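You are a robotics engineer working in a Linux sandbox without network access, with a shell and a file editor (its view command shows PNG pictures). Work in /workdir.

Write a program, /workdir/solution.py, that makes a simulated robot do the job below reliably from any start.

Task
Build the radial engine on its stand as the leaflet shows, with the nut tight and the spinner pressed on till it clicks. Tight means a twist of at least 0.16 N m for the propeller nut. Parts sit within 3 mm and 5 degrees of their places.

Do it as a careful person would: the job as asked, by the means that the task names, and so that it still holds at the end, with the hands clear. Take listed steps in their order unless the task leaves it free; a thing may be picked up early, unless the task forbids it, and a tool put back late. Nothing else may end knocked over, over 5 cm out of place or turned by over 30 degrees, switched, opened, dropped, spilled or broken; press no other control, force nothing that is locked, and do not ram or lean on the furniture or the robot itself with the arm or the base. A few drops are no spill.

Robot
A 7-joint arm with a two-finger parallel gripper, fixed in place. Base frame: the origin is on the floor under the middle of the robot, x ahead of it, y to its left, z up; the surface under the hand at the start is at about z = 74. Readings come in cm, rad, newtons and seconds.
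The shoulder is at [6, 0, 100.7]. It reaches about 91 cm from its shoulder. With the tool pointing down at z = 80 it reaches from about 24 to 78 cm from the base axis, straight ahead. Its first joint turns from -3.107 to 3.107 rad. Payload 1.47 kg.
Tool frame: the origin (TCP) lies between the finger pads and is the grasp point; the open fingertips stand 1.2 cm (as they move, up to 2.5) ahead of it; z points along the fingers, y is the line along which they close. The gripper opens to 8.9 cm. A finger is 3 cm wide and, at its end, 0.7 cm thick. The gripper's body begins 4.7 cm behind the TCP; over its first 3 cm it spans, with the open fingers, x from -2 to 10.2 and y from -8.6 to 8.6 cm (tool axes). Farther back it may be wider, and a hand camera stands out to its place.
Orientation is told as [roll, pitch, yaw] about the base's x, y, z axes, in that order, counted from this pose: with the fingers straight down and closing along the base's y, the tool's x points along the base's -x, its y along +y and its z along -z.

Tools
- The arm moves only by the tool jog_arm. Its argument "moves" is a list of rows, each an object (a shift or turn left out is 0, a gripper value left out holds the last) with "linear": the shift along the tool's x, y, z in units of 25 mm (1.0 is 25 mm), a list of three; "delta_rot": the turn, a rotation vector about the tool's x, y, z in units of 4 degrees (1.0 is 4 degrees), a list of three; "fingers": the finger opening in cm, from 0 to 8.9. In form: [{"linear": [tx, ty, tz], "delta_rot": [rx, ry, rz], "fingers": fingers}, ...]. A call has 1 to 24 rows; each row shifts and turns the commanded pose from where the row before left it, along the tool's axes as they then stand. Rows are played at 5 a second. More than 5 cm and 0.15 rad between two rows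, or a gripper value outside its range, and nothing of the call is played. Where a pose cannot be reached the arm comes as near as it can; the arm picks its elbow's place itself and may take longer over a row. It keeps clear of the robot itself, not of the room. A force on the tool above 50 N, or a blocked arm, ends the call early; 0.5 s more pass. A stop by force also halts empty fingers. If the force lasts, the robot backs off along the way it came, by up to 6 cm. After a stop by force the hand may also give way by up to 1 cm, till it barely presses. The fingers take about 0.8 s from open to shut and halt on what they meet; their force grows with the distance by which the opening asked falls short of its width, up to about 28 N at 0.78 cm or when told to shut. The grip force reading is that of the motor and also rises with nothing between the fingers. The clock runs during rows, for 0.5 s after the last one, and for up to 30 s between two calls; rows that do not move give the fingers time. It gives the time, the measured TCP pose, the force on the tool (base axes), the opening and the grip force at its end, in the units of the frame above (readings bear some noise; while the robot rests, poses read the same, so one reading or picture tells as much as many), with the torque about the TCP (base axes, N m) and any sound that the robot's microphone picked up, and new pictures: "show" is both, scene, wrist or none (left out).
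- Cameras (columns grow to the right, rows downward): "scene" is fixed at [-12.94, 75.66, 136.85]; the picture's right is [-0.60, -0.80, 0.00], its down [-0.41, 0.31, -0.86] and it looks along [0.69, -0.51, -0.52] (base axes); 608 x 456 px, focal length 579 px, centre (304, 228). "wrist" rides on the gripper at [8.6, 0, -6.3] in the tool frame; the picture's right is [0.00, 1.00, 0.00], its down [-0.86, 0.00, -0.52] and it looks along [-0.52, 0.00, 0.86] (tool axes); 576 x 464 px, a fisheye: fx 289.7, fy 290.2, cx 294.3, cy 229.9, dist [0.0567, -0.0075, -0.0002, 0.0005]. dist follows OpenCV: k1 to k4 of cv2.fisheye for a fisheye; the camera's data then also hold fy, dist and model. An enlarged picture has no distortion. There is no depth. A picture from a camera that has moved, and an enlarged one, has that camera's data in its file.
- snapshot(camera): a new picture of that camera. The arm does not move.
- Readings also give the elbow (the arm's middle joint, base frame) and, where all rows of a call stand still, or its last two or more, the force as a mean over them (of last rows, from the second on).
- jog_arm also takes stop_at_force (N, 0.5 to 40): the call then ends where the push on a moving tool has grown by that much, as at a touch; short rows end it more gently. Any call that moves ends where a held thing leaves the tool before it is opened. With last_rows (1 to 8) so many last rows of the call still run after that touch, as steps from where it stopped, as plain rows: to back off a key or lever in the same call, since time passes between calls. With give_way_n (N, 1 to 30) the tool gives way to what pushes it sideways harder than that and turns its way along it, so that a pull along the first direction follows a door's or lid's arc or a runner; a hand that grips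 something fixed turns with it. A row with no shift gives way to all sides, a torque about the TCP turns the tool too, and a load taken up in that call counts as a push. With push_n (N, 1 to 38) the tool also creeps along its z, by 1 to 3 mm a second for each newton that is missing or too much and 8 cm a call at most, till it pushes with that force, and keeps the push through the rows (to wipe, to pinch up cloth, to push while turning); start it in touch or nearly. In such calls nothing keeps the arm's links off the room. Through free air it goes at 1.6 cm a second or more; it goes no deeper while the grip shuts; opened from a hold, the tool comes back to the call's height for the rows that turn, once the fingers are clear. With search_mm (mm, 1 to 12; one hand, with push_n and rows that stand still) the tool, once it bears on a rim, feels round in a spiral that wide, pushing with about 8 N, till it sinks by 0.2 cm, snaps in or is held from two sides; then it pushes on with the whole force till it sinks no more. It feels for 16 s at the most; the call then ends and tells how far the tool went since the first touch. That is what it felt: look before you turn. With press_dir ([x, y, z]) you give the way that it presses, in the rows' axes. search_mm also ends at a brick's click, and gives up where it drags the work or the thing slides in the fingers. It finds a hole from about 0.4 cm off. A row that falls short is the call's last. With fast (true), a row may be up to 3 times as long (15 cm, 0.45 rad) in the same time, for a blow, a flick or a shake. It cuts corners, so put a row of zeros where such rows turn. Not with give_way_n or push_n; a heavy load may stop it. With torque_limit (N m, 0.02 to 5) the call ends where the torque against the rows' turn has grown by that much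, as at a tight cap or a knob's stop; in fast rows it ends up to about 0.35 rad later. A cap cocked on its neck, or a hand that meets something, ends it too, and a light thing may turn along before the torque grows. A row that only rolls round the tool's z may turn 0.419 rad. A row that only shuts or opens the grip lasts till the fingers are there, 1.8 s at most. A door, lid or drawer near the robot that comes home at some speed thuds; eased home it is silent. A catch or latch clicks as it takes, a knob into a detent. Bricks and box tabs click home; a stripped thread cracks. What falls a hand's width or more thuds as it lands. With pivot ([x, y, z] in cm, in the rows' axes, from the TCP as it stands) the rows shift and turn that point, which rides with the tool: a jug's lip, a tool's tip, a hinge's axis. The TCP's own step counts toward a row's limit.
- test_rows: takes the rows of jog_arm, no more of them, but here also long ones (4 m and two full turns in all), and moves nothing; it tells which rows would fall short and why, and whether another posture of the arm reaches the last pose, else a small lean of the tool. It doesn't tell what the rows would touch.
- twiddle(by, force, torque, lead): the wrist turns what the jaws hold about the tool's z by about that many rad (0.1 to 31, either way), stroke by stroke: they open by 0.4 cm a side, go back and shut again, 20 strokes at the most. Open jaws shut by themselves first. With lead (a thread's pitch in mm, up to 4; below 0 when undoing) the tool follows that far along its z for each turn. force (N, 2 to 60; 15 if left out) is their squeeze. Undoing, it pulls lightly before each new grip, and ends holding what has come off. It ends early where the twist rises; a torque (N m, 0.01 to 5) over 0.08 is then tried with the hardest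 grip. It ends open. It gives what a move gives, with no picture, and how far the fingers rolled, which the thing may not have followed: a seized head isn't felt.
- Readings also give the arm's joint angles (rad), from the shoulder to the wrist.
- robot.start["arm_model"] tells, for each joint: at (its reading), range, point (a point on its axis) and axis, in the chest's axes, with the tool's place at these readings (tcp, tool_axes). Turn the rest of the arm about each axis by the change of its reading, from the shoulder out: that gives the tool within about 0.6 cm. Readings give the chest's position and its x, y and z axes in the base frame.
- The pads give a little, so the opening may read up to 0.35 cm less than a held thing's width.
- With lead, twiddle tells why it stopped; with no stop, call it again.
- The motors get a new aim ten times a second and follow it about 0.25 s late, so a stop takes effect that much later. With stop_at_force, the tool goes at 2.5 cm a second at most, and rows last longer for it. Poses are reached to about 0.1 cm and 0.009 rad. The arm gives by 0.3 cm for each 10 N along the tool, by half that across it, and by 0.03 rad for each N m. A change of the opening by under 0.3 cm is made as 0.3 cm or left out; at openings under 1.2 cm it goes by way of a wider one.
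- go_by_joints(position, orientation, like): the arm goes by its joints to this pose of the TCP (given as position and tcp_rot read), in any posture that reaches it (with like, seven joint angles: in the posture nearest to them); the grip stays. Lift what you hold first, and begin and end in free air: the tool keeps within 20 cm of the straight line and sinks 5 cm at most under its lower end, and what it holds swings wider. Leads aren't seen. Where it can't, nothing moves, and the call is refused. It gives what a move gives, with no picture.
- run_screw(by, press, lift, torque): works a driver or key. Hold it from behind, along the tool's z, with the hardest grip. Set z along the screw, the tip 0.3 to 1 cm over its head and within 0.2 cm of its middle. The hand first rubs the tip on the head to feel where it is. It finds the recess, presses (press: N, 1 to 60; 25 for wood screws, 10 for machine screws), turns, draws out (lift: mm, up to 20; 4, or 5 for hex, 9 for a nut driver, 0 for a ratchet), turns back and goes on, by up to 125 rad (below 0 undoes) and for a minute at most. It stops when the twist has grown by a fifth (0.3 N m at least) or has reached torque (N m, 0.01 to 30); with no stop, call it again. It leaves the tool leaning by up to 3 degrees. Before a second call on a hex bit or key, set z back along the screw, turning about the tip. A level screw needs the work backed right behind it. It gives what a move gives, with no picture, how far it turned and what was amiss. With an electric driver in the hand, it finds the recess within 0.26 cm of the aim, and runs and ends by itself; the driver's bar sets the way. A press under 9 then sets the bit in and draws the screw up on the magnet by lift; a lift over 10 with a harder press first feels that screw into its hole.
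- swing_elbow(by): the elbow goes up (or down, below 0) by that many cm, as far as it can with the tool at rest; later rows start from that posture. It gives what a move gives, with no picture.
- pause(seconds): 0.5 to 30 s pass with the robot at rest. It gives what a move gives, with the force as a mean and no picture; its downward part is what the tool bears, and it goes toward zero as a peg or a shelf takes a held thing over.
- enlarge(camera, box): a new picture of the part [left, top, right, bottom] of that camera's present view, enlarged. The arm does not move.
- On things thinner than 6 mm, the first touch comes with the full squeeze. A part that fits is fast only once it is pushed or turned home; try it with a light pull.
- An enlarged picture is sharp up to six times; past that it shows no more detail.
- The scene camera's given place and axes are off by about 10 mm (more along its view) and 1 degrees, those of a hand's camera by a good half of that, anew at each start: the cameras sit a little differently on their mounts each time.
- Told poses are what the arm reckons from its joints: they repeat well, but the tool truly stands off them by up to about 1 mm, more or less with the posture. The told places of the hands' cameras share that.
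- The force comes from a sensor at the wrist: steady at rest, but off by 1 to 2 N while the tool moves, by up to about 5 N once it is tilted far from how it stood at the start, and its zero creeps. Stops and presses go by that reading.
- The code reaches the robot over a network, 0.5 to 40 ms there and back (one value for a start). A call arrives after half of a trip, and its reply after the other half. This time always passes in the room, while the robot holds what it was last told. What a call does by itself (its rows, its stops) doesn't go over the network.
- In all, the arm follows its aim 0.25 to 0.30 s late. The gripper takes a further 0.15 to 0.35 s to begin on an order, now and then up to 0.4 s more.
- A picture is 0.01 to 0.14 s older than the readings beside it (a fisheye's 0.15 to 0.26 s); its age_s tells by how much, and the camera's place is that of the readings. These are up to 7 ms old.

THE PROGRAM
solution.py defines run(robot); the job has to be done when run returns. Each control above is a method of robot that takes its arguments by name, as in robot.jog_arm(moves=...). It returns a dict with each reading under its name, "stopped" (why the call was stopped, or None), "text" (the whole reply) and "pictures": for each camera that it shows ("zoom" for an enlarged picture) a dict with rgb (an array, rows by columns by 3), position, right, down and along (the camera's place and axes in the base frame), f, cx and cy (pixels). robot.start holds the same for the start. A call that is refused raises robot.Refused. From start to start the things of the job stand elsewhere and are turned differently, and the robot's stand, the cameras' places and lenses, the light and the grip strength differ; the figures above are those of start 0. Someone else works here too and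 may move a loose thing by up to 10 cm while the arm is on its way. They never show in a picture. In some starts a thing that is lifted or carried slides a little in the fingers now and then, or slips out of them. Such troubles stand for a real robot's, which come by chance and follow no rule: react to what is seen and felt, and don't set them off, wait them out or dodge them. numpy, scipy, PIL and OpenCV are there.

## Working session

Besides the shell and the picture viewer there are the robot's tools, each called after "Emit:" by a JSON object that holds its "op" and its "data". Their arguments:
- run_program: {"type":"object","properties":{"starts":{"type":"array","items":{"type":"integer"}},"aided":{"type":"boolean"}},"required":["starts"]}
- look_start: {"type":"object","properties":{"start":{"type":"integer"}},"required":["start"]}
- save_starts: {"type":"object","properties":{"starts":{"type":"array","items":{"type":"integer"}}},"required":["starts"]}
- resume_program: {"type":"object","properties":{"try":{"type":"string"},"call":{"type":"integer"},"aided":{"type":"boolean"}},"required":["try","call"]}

Start 0 reads:
clock: 0.0
position: [37.37, -11.71, 109.24]
tcp_rot: [0.0, 0.0, 0.002]
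force: [0.0, 0.0, 0.0]
moment: [0.0, 0.0, 0.0]
grip_width: 8.88
finger_force: 0.0
joint angles: [-1.595, -0.827, 0.771, 2.096, 0.543, 1.689, 2.199]
elbow: [10.1, 18.9, 123.28]
chest position: [-0.01, 0.0, 100.69]
chest axes: [[1.0, 0.0004, 0.0], [-0.0004, 1.0, 0.0], [0.0, 0.0, 1.0]]
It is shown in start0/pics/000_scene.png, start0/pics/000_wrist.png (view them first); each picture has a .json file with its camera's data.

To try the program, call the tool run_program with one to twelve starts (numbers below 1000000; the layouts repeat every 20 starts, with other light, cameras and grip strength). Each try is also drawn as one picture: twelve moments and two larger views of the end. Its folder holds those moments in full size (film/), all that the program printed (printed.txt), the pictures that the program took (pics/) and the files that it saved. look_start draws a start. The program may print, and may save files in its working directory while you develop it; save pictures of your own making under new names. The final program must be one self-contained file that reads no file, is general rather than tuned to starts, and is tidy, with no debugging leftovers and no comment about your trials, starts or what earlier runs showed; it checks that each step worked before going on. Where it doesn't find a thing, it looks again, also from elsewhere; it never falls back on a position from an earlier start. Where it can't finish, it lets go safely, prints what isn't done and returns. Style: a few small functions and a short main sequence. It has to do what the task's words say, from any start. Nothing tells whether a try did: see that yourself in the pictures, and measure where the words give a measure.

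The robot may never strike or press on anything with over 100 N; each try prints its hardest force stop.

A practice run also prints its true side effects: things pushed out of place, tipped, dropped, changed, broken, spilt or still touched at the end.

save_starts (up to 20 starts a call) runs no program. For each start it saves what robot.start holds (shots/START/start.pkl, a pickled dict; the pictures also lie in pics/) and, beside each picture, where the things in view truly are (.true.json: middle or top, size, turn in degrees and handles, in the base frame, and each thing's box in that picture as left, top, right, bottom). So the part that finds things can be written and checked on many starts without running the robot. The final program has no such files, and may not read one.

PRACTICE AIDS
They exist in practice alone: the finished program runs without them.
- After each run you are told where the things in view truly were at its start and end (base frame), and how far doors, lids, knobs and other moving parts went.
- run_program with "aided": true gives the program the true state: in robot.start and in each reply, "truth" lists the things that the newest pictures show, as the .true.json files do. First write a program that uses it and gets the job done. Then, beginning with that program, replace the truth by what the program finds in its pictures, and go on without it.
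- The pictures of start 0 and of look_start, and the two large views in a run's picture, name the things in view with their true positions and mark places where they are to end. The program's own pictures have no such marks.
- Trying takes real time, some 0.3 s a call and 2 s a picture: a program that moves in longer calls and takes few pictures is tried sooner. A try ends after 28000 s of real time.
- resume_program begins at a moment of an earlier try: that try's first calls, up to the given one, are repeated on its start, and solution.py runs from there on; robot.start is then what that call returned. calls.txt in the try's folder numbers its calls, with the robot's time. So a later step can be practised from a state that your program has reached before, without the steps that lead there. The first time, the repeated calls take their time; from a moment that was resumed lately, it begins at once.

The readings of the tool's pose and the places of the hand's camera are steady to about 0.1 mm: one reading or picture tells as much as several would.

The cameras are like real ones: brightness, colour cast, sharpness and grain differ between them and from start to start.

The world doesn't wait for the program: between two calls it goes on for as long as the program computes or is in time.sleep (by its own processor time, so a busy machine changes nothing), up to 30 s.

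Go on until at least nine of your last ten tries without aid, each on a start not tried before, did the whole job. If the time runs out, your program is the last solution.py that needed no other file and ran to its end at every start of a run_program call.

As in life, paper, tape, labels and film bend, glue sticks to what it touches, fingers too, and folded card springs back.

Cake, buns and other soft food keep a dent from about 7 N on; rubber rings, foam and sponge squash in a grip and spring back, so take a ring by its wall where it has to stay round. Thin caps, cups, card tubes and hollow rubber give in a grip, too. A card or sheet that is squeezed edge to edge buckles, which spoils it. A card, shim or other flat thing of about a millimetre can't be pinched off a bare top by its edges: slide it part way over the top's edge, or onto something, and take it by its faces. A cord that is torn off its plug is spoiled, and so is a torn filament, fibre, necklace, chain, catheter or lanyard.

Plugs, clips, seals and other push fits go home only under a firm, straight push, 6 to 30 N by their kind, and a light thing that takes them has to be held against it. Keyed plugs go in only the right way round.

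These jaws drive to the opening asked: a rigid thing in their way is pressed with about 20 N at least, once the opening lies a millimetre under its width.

```bash
cd /workdir; ls -laR . | head -50; cat start0/pics/*.json; nproc; free -g; python3 -V
```

```text
.:
total 16
drwxr-xr-x  4 agent agent 4096 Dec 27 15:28 .
drwxr-xr-x 22 root  root  4096 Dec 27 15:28 ..
drwxr-xr-x  2 agent agent 4096 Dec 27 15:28 pics
drwxr-xr-x  3 agent agent 4096 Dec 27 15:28 start0

./pics:
total 8
drwxr-xr-x 2 agent agent 4096 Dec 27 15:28 .
drwxr-xr-x 4 agent agent 4096 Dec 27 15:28 ..

./start0:
total 12
drwxr-xr-x 3 agent agent 4096 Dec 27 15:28 .
drwxr-xr-x 4 agent agent 4096 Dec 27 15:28 ..
drwxr-xr-x 2 agent agent 4096 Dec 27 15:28 pics

./start0/pics:
total 772
drwxr-xr-x 2 agent agent   4096 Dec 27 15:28 .
drwxr-xr-x 3 agent agent   4096 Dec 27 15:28 ..
-rw-r--r-- 1 agent agent    198 Jan  1  1970 000_scene.json
-rw-r--r-- 1 agent agent 388027 Jan  1  1970 000_scene.png
-rw-r--r-- 1 agent agent    271 Jan  1  1970 000_wrist.json
-rw-r--r-- 1 agent agent 384202 Jan  1  1970 000_wrist.png
{"position": [-12.94, 75.66, 136.85], "right": [-0.5985, -0.8011, 0.0], "down": [-0.4135, 0.3089, -0.8565], "along": [0.6861, -0.5126, -0.5162], "f": 579.4, "cx": 304.0, "cy": 228.0, "age_s": 0.107}{"position": [28.8, -11.66, 115.54], "right": [-0.0004, 1.0, 0.0015], "down": [0.8563, -0.0005, 0.5165], "along": [0.5165, 0.0015, -0.8563], "f": 289.7, "cx": 294.3, "cy": 229.9, "fy": 290.2, "dist": [0.0567, -0.0075, -0.0002, 0.0005], "model": "fisheye", "age_s": 0.252}2
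               total        used        free      shared  buff/cache   available
Mem:               3           0           3           0           0           3
Swap:              0           0           0
Python 3.13.15
```

View /workdir/start0/pics/000_scene.png

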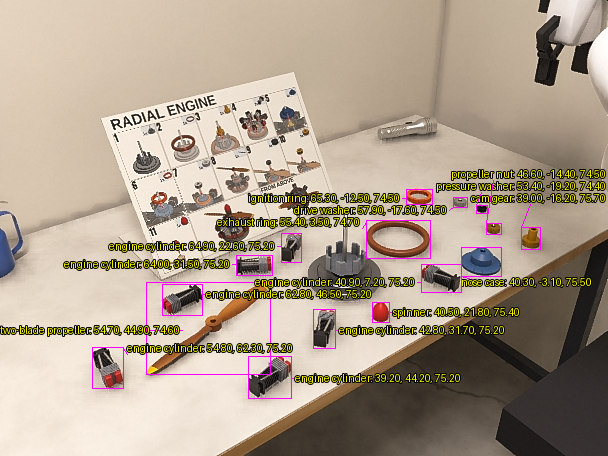

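View /workdir/start0/pics/000_wrist.png

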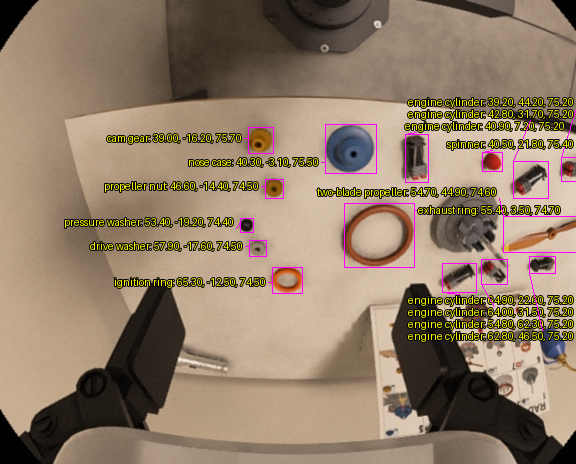

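Emit:
{"op": "save_starts", "data": {"starts": [0,1,2,3,4,5,6,7,8,9,10,11,12,13,14,15,16,17,18,19]}}

```text
shots/0: start.pkl, pics/000_scene.true.json, pics/000_wrist.true.json
shots/1: start.pkl, pics/000_scene.true.json, pics/000_wrist.true.json
shots/2: start.pkl, pics/000_scene.true.json, pics/000_wrist.true.json
shots/3: start.pkl, pics/000_scene.true.json, pics/000_wrist.true.json
shots/4: start.pkl, pics/000_scene.true.json, pics/000_wrist.true.json
shots/5: start.pkl, pics/000_scene.true.json, pics/000_wrist.true.json
shots/6: start.pkl, pics/000_scene.true.json, pics/000_wrist.true.json
shots/7: start.pkl, pics/000_scene.true.json, pics/000_wrist.true.json
shots/8: start.pkl, pics/000_scene.true.json, pics/000_wrist.true.json
shots/9: start.pkl, pics/000_scene.true.json, pics/000_wrist.true.json
shots/10: start.pkl, pics/000_scene.true.json, pics/000_wrist.true.json
shots/11: start.pkl, pics/000_scene.true.json, pics/000_wrist.true.json
shots/12: start.pkl, pics/000_scene.true.json, pics/000_wrist.true.json
shots/13: start.pkl, pics/000_scene.true.json, pics/000_wrist.true.json
shots/14: start.pkl, pics/000_scene.true.json, pics/000_wrist.true.json
shots/15: start.pkl, pics/000_scene.true.json, pics/000_wrist.true.json
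shots/16: start.pkl, pics/000_scene.true.json, pics/000_wrist.true.json
shots/17: start.pkl, pics/000_scene.true.json, pics/000_wrist.true.json
shots/18: start.pkl, pics/000_scene.true.json, pics/000_wrist.true.json
shots/19: start.pkl, pics/000_scene.true.json, pics/000_wrist.true.json
```

```bash
cd /workdir; cat > solution.py <<'EOF'
import numpy as np
from PIL import Image
def run(robot):
    s = robot.start
    for k,v in s.items():
        if k!='pictures': print(k, v)
    print({k:{a:(b if a!='rgb' else b.shape) for a,b in v.items()} for k,v in s['pictures'].items()})
    r = robot.enlarge(camera='scene', box=[95,65,345,285])
    print(r['text'])
    print({k:{a:(b if a!='rgb' else b.shape) for a,b in v.items()} for k,v in r['pictures'].items()})
    for y in (90,140,190):
        for x in (100,170,240):
            robot.enlarge(camera='scene', box=[x,y,x+100,y+75])
    robot.enlarge(camera='scene', box=[295,215,395,305])
EOF
```

```text
(no output)
```

Emit:
{"op": "run_program", "data": {"starts": [0], "aided": true}}

```text
start 0: the program ran to its end; ended at 0 s after 11 calls; force stops 0; side effects: none; picture: runs/002_start0/film.png
truly, at the start (base frame, cm): exhaust ring middle [55.4, 3.5, 74.7], turned -147.0 degrees; cam gear middle [39.0, -16.2, 75.7], turned -39.0 degrees; nose case middle [40.3, -3.1, 75.5], turned 31.0 degrees; ignition ring middle [65.3, -12.5, 74.5], turned -83.0 degrees; drive washer middle [57.9, -17.6, 74.5], turned 101.0 degrees; two-blade propeller middle [54.7, 44.9, 74.6], turned -74.0 degrees; pressure washer middle [53.4, -19.2, 74.4], turned -92.0 degrees; engine cylinder middle [40.9, 7.2, 75.2], turned 14.0 degrees; engine cylinder middle [64.9, 22.6, 75.2], turned -51.0 degrees; engine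 cylinder middle [42.8, 31.7, 75.2], turned -49.0 degrees; engine cylinder middle [39.2, 44.2, 75.2], turned -80.0 degrees; engine cylinder middle [64.0, 31.5, 75.2], turned -120.0 degrees; engine cylinder middle [54.8, 62.3, 75.2], turned 178.0 degrees; engine cylinder middle [62.8, 46.5, 75.2], turned 94.0 degrees; propeller nut middle [46.6, -14.4, 74.5], turned -58.0 degrees; spinner middle [40.5, 21.8, 75.4], turned -78.0 degrees
truly, at the end (base frame, cm): exhaust ring middle [55.4, 3.5, 74.7], turned -147.0 degrees; cam gear middle [39.0, -16.2, 75.7], turned -39.0 degrees; nose case middle [40.3, -3.1, 75.5], turned 31.0 degrees; ignition ring middle [65.3, -12.5, 74.5], turned -83.0 degrees; drive washer middle [57.9, -17.6, 74.5], turned 101.0 degrees; two-blade propeller middle [54.7, 44.9, 74.6], turned -74.0 degrees; pressure washer middle [53.4, -19.2, 74.4], turned -92.0 degrees; engine cylinder middle [40.9, 7.2, 75.2], turned 14.0 degrees; engine cylinder middle [64.9, 22.6, 75.2], turned -51.0 degrees; engine cylinder middle [42.8, 31.7, 75.2], turned -49.0 degrees; engine cylinder middle [39.2, 44.2, 75.2], turned -80.0 degrees; engine cylinder middle [64.0, 31.5, 75.2], turned -120.0 degrees; engine cylinder middle [54.8, 62.3, 75.2], turned 178.0 degrees; engine cylinder middle [62.8, 46.5, 75.2], turned 94.0 degrees; propeller nut middle [46.6, -14.4, 74.5], turned -58.0 degrees; spinner middle [40.5, 21.8, 75.4], turned -78.0 degrees
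 cylinder', 'centre': [39.2, 44.2, 75.2], 'size': [6.4, 2.5, 2.4], 'yaw': -80.0, 'tilt': 0, 'foot_top_z': [74.0, 76.4]}, {'name': 'engine cylinder', 'centre': [64.0, 31.5, 75.2], 'size': [6.4, 2.5, 2.4], 'yaw': -120.0, 'tilt': 0, 'foot_top_z': [74.0, 76.4]}, {'name': 'engine cylinder', 'centre': [54.8, 62.3, 75.2], 'size': [6.4, 2.5, 2.4], 'yaw': 178.0, 'tilt': 0, 'foot_top_z': [74.0, 76.4]}, {'name': 'engine cylinder', 'centre': [62.8, 46.5, 75.2], 'size': [6.4, 2.5, 2.4], 'yaw': 94.0, 'tilt': 0, 'foot_top_z': [74.0, 76.4]}, {'name': 'propeller nut', 'centre': [46.6, -14.4, 74.5], 'size': [2.8, 2.8, 1.1], 'yaw': -58.0, 'tilt': 0, 'foot_top_z': [74.0, 75.1]}, {'name': 'spinner', 'centre': [40.5, 21.8, 75.4], 'size': [2.8, 2.7, 2.9], 'yaw': -78.0, 'tilt': 0, 'foot_top_z': [74.0, 76.9]}]
arm_model {'at': [-1.59558, -0.82781, 0.77144, 2.09562, 0.5435, 1.68965, 2.19842], 'range': [[-3.05433, 3.05433], [-2.02458, 2.05949], [-3.05433, 3.05433], [-0.05236, 3.15905], [-3.05433, 3.05433], [-1.65806, 3.10669], [-3.05433, 3.05433]], 'point': [[6.0, 0.0, 0.0], [6.0, 0.0, 0.0], [6.53, 21.57, 19.82], [10.13, 18.93, 22.59], [32.9, -5.6, 33.22], [32.9, -5.6, 33.22], [37.36, -11.74, 23.51]], 'axis': [[0.0, 0.0, 1.0], [0.9997, -0.0247, 0.0], [0.0182, 0.7362, 0.6765], [0.7284, 0.4538, -0.5134], [0.5836, -0.8034, 0.1179], [0.8091, 0.5877, 0.0001], [-0.0003, 0.0006, -1.0]], 'slides': [False, False, False, False, False, False, False], 'tcp': [37.36, -11.73, 8.53], 'tool_axes': [[-1.0, -0.0007, 0.0003], [-0.0007, 1.0, 0.0006], [-0.0003, 0.0006, -1.0]]}
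{'scene': {'position': array([-12.94,  75.66, 136.85]), 'right': array([-0.5985, -0.8011,  0.    ]), 'down': array([-0.4135,  0.3089, -0.8565]), 'along': array([ 0.6861, -0.5126, -0.5162]), 'f': 579.4, 'cx': 304.0, 'cy': 228.0, 'age_s': 0.107, 'rgb': (456, 608, 3)}, 'wrist': {'position': array([ 28.8 , -11.66, 115.54]), 'right': array([-4.0e-04,  1.0e+00,  1.5e-03]), 'down': array([ 8.563e-01, -5.000e-04,  5.165e-01]), 'along': array([ 0.5165,  0.0015, -0.8563]), 'f': 289.7, 'cx': 294.3, 'cy': 229.9, 'fy': 290.2, 'dist': array([ 0.0567, -0.0075, -0.0002,  0.0005]), 'model': 'fisheye', 'age_s': 0.252, 'rgb': (464, 576, 3)}}
2.07 times; it has an f, cx and cy of its own
{'zoom': {'position': array([-12.94,  75.66, 136.85]), 'right': array([-0.5985, -0.8011,  0.    ]), 'down': array([-0.4135,  0.3089, -0.8565]), 'along': array([ 0.6861, -0.5126, -0.5162]), 'f': 1200.9, 'cx': 478.1, 'cy': 337.9, 'age_s': 0.127, 'rgb': (456, 608, 3)}}
```

```bash
cd /workdir; ls -R runs; cat runs/002_start0/printed.txt | cut -c1-3000; cat shots/0/pics/000_scene.true.json
```

```text
runs:
002_start0

runs/002_start0:
calls.txt
film
film.png
pics
printed.txt
solution.py

runs/002_start0/film:
00_0s.png
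01_0s.png
02_0s.png
03_0s.png
04_0s.png
05_0s.png
06_0s.png
07_0s.png
08_0s.png
09_0s.png
10_0s.png
11_0s.png

runs/002_start0/pics:
000_scene.json
000_scene.png
000_wrist.json
000_wrist.png
001_zoom.json
001_zoom.png
002_zoom.json
002_zoom.png
003_zoom.json
003_zoom.png
004_zoom.json
004_zoom.png
005_zoom.json
005_zoom.png
006_zoom.json
006_zoom.png
007_zoom.json
007_zoom.png
008_zoom.json
008_zoom.png
009_zoom.json
009_zoom.png
010_zoom.json
010_zoom.png
011_zoom.json
011_zoom.png
stopped None
text clock: 0.0
position: [37.37, -11.71, 109.24]
tcp_rot: [0.0, 0.0, 0.002]
force: [0.0, 0.0, 0.0]
moment: [0.0, 0.0, 0.0]
grip_width: 8.88
finger_force: 0.0
joint angles: [-1.595, -0.827, 0.771, 2.096, 0.543, 1.689, 2.199]
elbow: [10.1, 18.9, 123.28]
chest position: [-0.01, 0.0, 100.69]
chest axes: [[1.0, 0.0004, 0.0], [-0.0004, 1.0, 0.0], [0.0, 0.0, 1.0]]
clock 0.0
position [37.37, -11.71, 109.24]
tcp_rot [0.0, 0.0, 0.002]
force [0.0, 0.0, 0.0]
moment [0.0, 0.0, 0.0]
grip_width 8.88
finger_force 0.0
joint angles [-1.595, -0.827, 0.771, 2.096, 0.543, 1.689, 2.199]
elbow [10.1, 18.9, 123.28]
chest position [-0.01, 0.0, 100.69]
chest axes [[1.0, 0.0004, 0.0], [-0.0004, 1.0, 0.0], [0.0, 0.0, 1.0]]
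truth [{'name': 'exhaust ring', 'centre': [55.4, 3.5, 74.7], 'size': [12.4, 12.4, 1.4], 'yaw': -147.0, 'tilt': 0, 'foot_top_z': [74.0, 75.4]}, {'name': 'cam gear', 'centre': [39.0, -16.2, 75.7], 'size': [3.3, 3.3, 3.4], 'yaw': -39.0, 'tilt': 0, 'foot_top_z': [74.0, 77.4]}, {'name': 'nose case', 'centre': [40.3, -3.1, 75.5], 'size': [7.2, 7.0, 3.0], 'yaw': 31.0, 'tilt': 0, 'foot_top_z': [74.0, 77.0]}, {'name': 'ignition ring', 'centre': [65.3, -12.5, 74.5], 'size': [5.6, 5.5, 1.0], 'yaw': -83.0, 'tilt': 0, 'foot_top_z': [74.0, 75.0]}, {'name': 'drive washer', 'centre': [57.9, -17.6, 74.5], 'size': [2.8, 2.8, 1.0], 'yaw': 101.0, 'tilt': 0, 'foot_top_z': [74.0, 75.0]}, {'name': 'two-blade propeller', 'centre': [54.7, 44.9, 74.6], 'size': [27.0, 2.7, 1.3], 'yaw': -74.0, 'tilt': 0, 'foot_top_z': [74.0, 75.3]}, {'name': 'pressure washer', 'centre': [53.4, -19.2, 74.4], 'size': [2.2, 2.2, 0.8], 'yaw': -92.0, 'tilt': 0, 'foot_top_z': [74.0, 74.8]}, {'name': 'engine cylinder', 'centre': [40.9, 7.2, 75.2], 'size': [6.4, 2.5, 2.4], 'yaw': 14.0, 'tilt': 0, 'foot_top_z': [74.0, 76.4]}, {'name': 'engine cylinder', 'centre': [64.9, 22.6, 75.2], 'size': [6.4, 2.5, 2.4], 'yaw': -51.0, 'tilt': 0, 'foot_top_z': [74.0, 76.4]}, {'name': 'engine cylinder', 'centre': [42.8, 31.7, 75.2], 'size': [6.4, 2.5, 2.4], 'yaw': -49.0, 'tilt': 0, 'foot_top_z': [74.0, 76.4]}, {'name': 'engine cylinder', 'centre': [39.2, 44.2, 75.2], 'size': [6.4, 2.5, 2.4], 'yaw': -80.0, 'tilt': 0, 'foot_top_z': [74.0, 76.4]}, {'name': 'engine cylinder', 'centre': [64.0, 31.5, 75.2], 'size': [6.4, 2.5, 2.4], 'yaw': -120.0, 'tilt': 0, 'foot_top_z': [74.0, 76.4]}, {'name': 'engine cylinder', 'centre': [54.8, 62.3, 75.2], 'size': [6.4, 2.5, 2.4], 'yaw': 178.0, 'tilt': 0, 'foot_top_z': [74.0, 76.4]}, {'name': 'engine cylinder',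 'centre': [62.8, 46.5, 75.2], 'size': [6.4, 2.5, 2.4], 'yaw': 94.0, 'tilt': 0, 'foot_top_z': [74.0, 76.4]}, {'name': 'propeller nut', 'centre': [46.6, -14.4, 74.5], 'size': [2.8, 2.8, 1.1], 'yaw': -58.0, 'tilt': 0, 'foot_top_z': [74.0, 75.1]}, {'name': 'spinner', 'centre': [40.5, 21.8, 75.4], 'size': [2.8, 2.7, 2.9], 'yaw': -78.0, 'tilt': 0, 'foot_top_z': [74.0, 76.9]}]
arm_model {'at': [-1.59558, -0.82781, 0.77144, 2.09562, 0.5435, 1.68965, 2.19842], 'range': [[-3.05433, 3.05433], [-2.02458, 2.05949], [-3.05433, 3.05433], [-0.05236, 3.15905], [-3.05433, 3.05433], [-1.65806, 3.10669], [-3.05433, 3.05433]], 'point': [[6.0, 0.0, 0.0], [6.0, 0.0, 0.0], [6.53, 21.57, 19.82], [10.13, 18.93, 22.59], [32.9, -5.6, 33.22], [32.9, -5.6, 33.22], [37.36, -11.74, 23.51]], 'axis': [[0.0, 0.0, 1.0], [0.9997, -0.0247, 0.0], [0.0182, 0.7362, 0.6765], [0.7284, 0.4538, -0.5134], [0.5836, -0.8034, 0.1179], [0.8091, 0.5877, 0.0001], [-0.0003, 0.0006, -1.0]], 'slides': [False, False, False, False, False, False, False], 'tcp': [37.36, -11.73, 8.53], 'tool_axes': [[-1.0, -0.0007, 0.0003], [-0.0007, 1.0, 0.0006], [-0.0003, 0.0006, -1.0]]}
{'scene': {'position': array([-12.94,  75.66, 136.85]), 'right': array([-0.5985, -0.8011,  0.    ]), 'down': array([-0.4135,  0.3089, -0.8565]), 'along': array([ 0.6861, -0.5126, -0.5162]), 'f': 579.4, 'cx': 304.0, 'cy': 228.0, 'age_s': 0.107, 'rgb': (456, 608, 3)}, 'wrist': {'position': array([ 28.8 , -11.66, 115.54]), 'right': array([-4.0e-04,  1.0e+00,  1.5e-03]), 'down': array([ 8.563e-01, -5.000e-04,  5.165e-01]), 'along': array([ 0.5165,  0.0015, -0.8563]), 'f': 289.7, 'cx': 294.3, 'cy': 229.9, 'fy': 290.2, 'dist': array([ 0.0567, -0.0075, -0.0002,  0.0005]), 'model': 'fisheye', 'age_s': 0.252, 'rgb': (464, 576, 3)}}
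2.07 times; it has an f, cx and cy of its own
{'zoom': {'position': array([-12.94,  75.66, 136.85]), 'right': array([-0.5985, -0.8011,  0.    ]), 'down': array([-0.4135,  0.3089, -0.8565]), 'along': array([ 0.6861, -0.5126, -0.5162]), 'f': 1200.9, 'cx': 478.1, 'cy': 337.9, 'age_s': 0.127, 'rgb': (456, 608, 3)}}
{"time_s": 0.0, "things": [{"name": "exhaust ring", "centre": [55.4, 3.5, 74.7], "size": [12.4, 12.4, 1.4], "yaw": -147.0, "tilt": 0, "foot_top_z": [74.0, 75.4], "box": [366, 220, 430, 258]}, {"name": "cam gear", "centre": [39.0, -16.2, 75.7], "size": [3.3, 3.3, 3.4], "yaw": -39.0, "tilt": 0, "foot_top_z": [74.0, 77.4], "box": [521, 227, 540, 249]}, {"name": "nose case", "centre": [40.3, -3.1, 75.5], "size": [7.2, 7.0, 3.0], "yaw": 31.0, "tilt": 0, "foot_top_z": [74.0, 77.0], "box": [461, 247, 501, 276]}, {"name": "ignition ring", "centre": [65.3, -12.5, 74.5], "size": [5.6, 5.5, 1.0], "yaw": -83.0, "tilt": 0, "foot_top_z": [74.0, 75.0], "box": [406, 189, 432, 204]}, {"name": "drive washer", "centre": [57.9, -17.6, 74.5], "size": [2.8, 2.8, 1.0], "yaw": 101.0, "tilt": 0, "foot_top_z": [74.0, 75.0], "box": [453, 197, 467, 207]}, {"name": "two-blade propeller", "centre": [54.7, 44.9, 74.6], "size": [27.0, 2.7, 1.3], "yaw": -74.0, "tilt": 0, "foot_top_z": [74.0, 75.3], "box": [146, 282, 270, 374]}, {"name": "pressure washer", "centre": [53.4, -19.2, 74.4], "size": [2.2, 2.2, 0.8], "yaw": -92.0, "tilt": 0, "foot_top_z": [74.0, 74.8], "box": [476, 205, 487, 213]}, {"name": "engine cylinder", "centre": [40.9, 7.2, 75.2], "size": [6.4, 2.5, 2.4], "yaw": 14.0, "tilt": 0, "foot_top_z": [74.0, 76.4], "box": [421, 264, 461, 292]}, {"name": "engine cylinder", "centre": [64.9, 22.6, 75.2], "size": [6.4, 2.5, 2.4], "yaw": -51.0, "tilt": 0, "foot_top_z": [74.0, 76.4], "box": [281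, 233, 301, 262]}, {"name": "engine cylinder", "centre": [42.8, 31.7, 75.2], "size": [6.4, 2.5, 2.4], "yaw": -49.0, "tilt": 0, "foot_top_z": [74.0, 76.4], "box": [313, 309, 335, 348]}, {"name": "engine cylinder", "centre": [39.2, 44.2, 75.2], "size": [6.4, 2.5, 2.4], "yaw": -80.0, "tilt": 0, "foot_top_z": [74.0, 76.4], "box": [248, 356, 291, 398]}, {"name": "engine cylinder", "centre": [64.0, 31.5, 75.2], "size": [6.4, 2.5, 2.4], "yaw": -120.0, "tilt": 0, "foot_top_z": [74.0, 76.4], "box": [236, 255, 272, 275]}, {"name": "engine cylinder", "centre": [54.8, 62.3, 75.2], "size": [6.4, 2.5, 2.4], "yaw": 178.0, "tilt": 0, "foot_top_z": [74.0, 76.4], "box": [92, 347, 123, 388]}, {"name": "engine cylinder", "centre": [62.8, 46.5, 75.2], "size": [6.4, 2.5, 2.4], "yaw": 94.0, "tilt": 0, "foot_top_z": [74.0, 76.4], "box": [162, 284, 202, 315]}, {"name": "propeller nut", "centre": [46.6, -14.4, 74.5], "size": [2.8, 2.8, 1.1], "yaw": -58.0, "tilt": 0, "foot_top_z": [74.0, 75.1], "box": [486, 223, 501, 234]}, {"name": "spinner", "centre": [40.5, 21.8, 75.4], "size": [2.8, 2.7, 2.9], "yaw": -78.0, "tilt": 0, "foot_top_z": [74.0, 76.9], "box": [372, 302, 389, 322]}]}
```

View /workdir/runs/002_start0/pics/001_zoom.png

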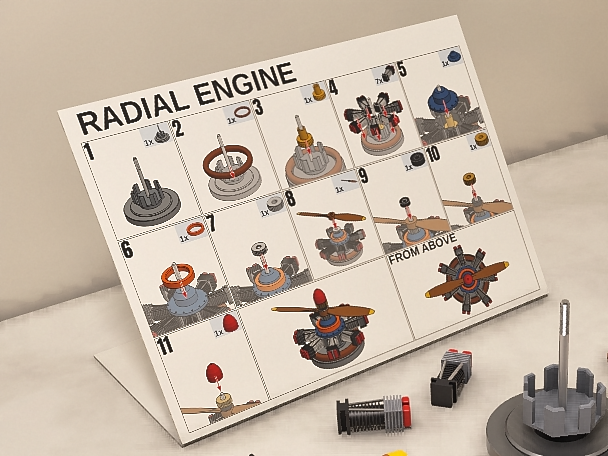

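View /workdir/runs/002_start0/pics/011_zoom.png

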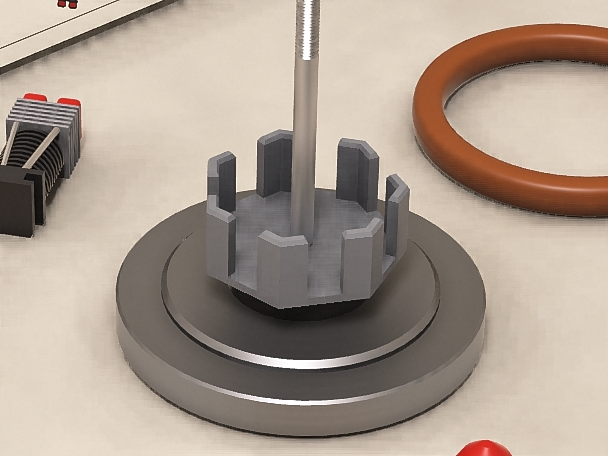

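```bash
cd /workdir; mkdir -p v; cat > mont.py <<'EOF'
import sys
from PIL import Image
def mont(files, cols, out, scale=1.0):
    ims=[Image.open(f).convert('RGB') for f in files]
    w=int(max(i.width for i in ims)*scale); h=int(max(i.height for i in ims)*scale)
    rows=(len(ims)+cols-1)//cols
    M=Image.new('RGB',(w*cols,h*rows))
    for k,i in enumerate(ims):
        M.paste(i.resize((int(i.width*scale),int(i.height*scale)),Image.LANCZOS),((k%cols)*w,(k//cols)*h))
    M.save(out)
if __name__=='__main__':
    mont(sys.argv[4:], int(sys.argv[2]), sys.argv[1], float(sys.argv[3]))
EOF
python3 mont.py v/a.png 3 1 runs/002_start0/pics/00[2-9]_zoom.png runs/002_start0/pics/010_zoom.png; python3 mont.py v/b.png 4 0.75 shots/{0..19}/pics/000_scene.png
```

```text
(no output)
```

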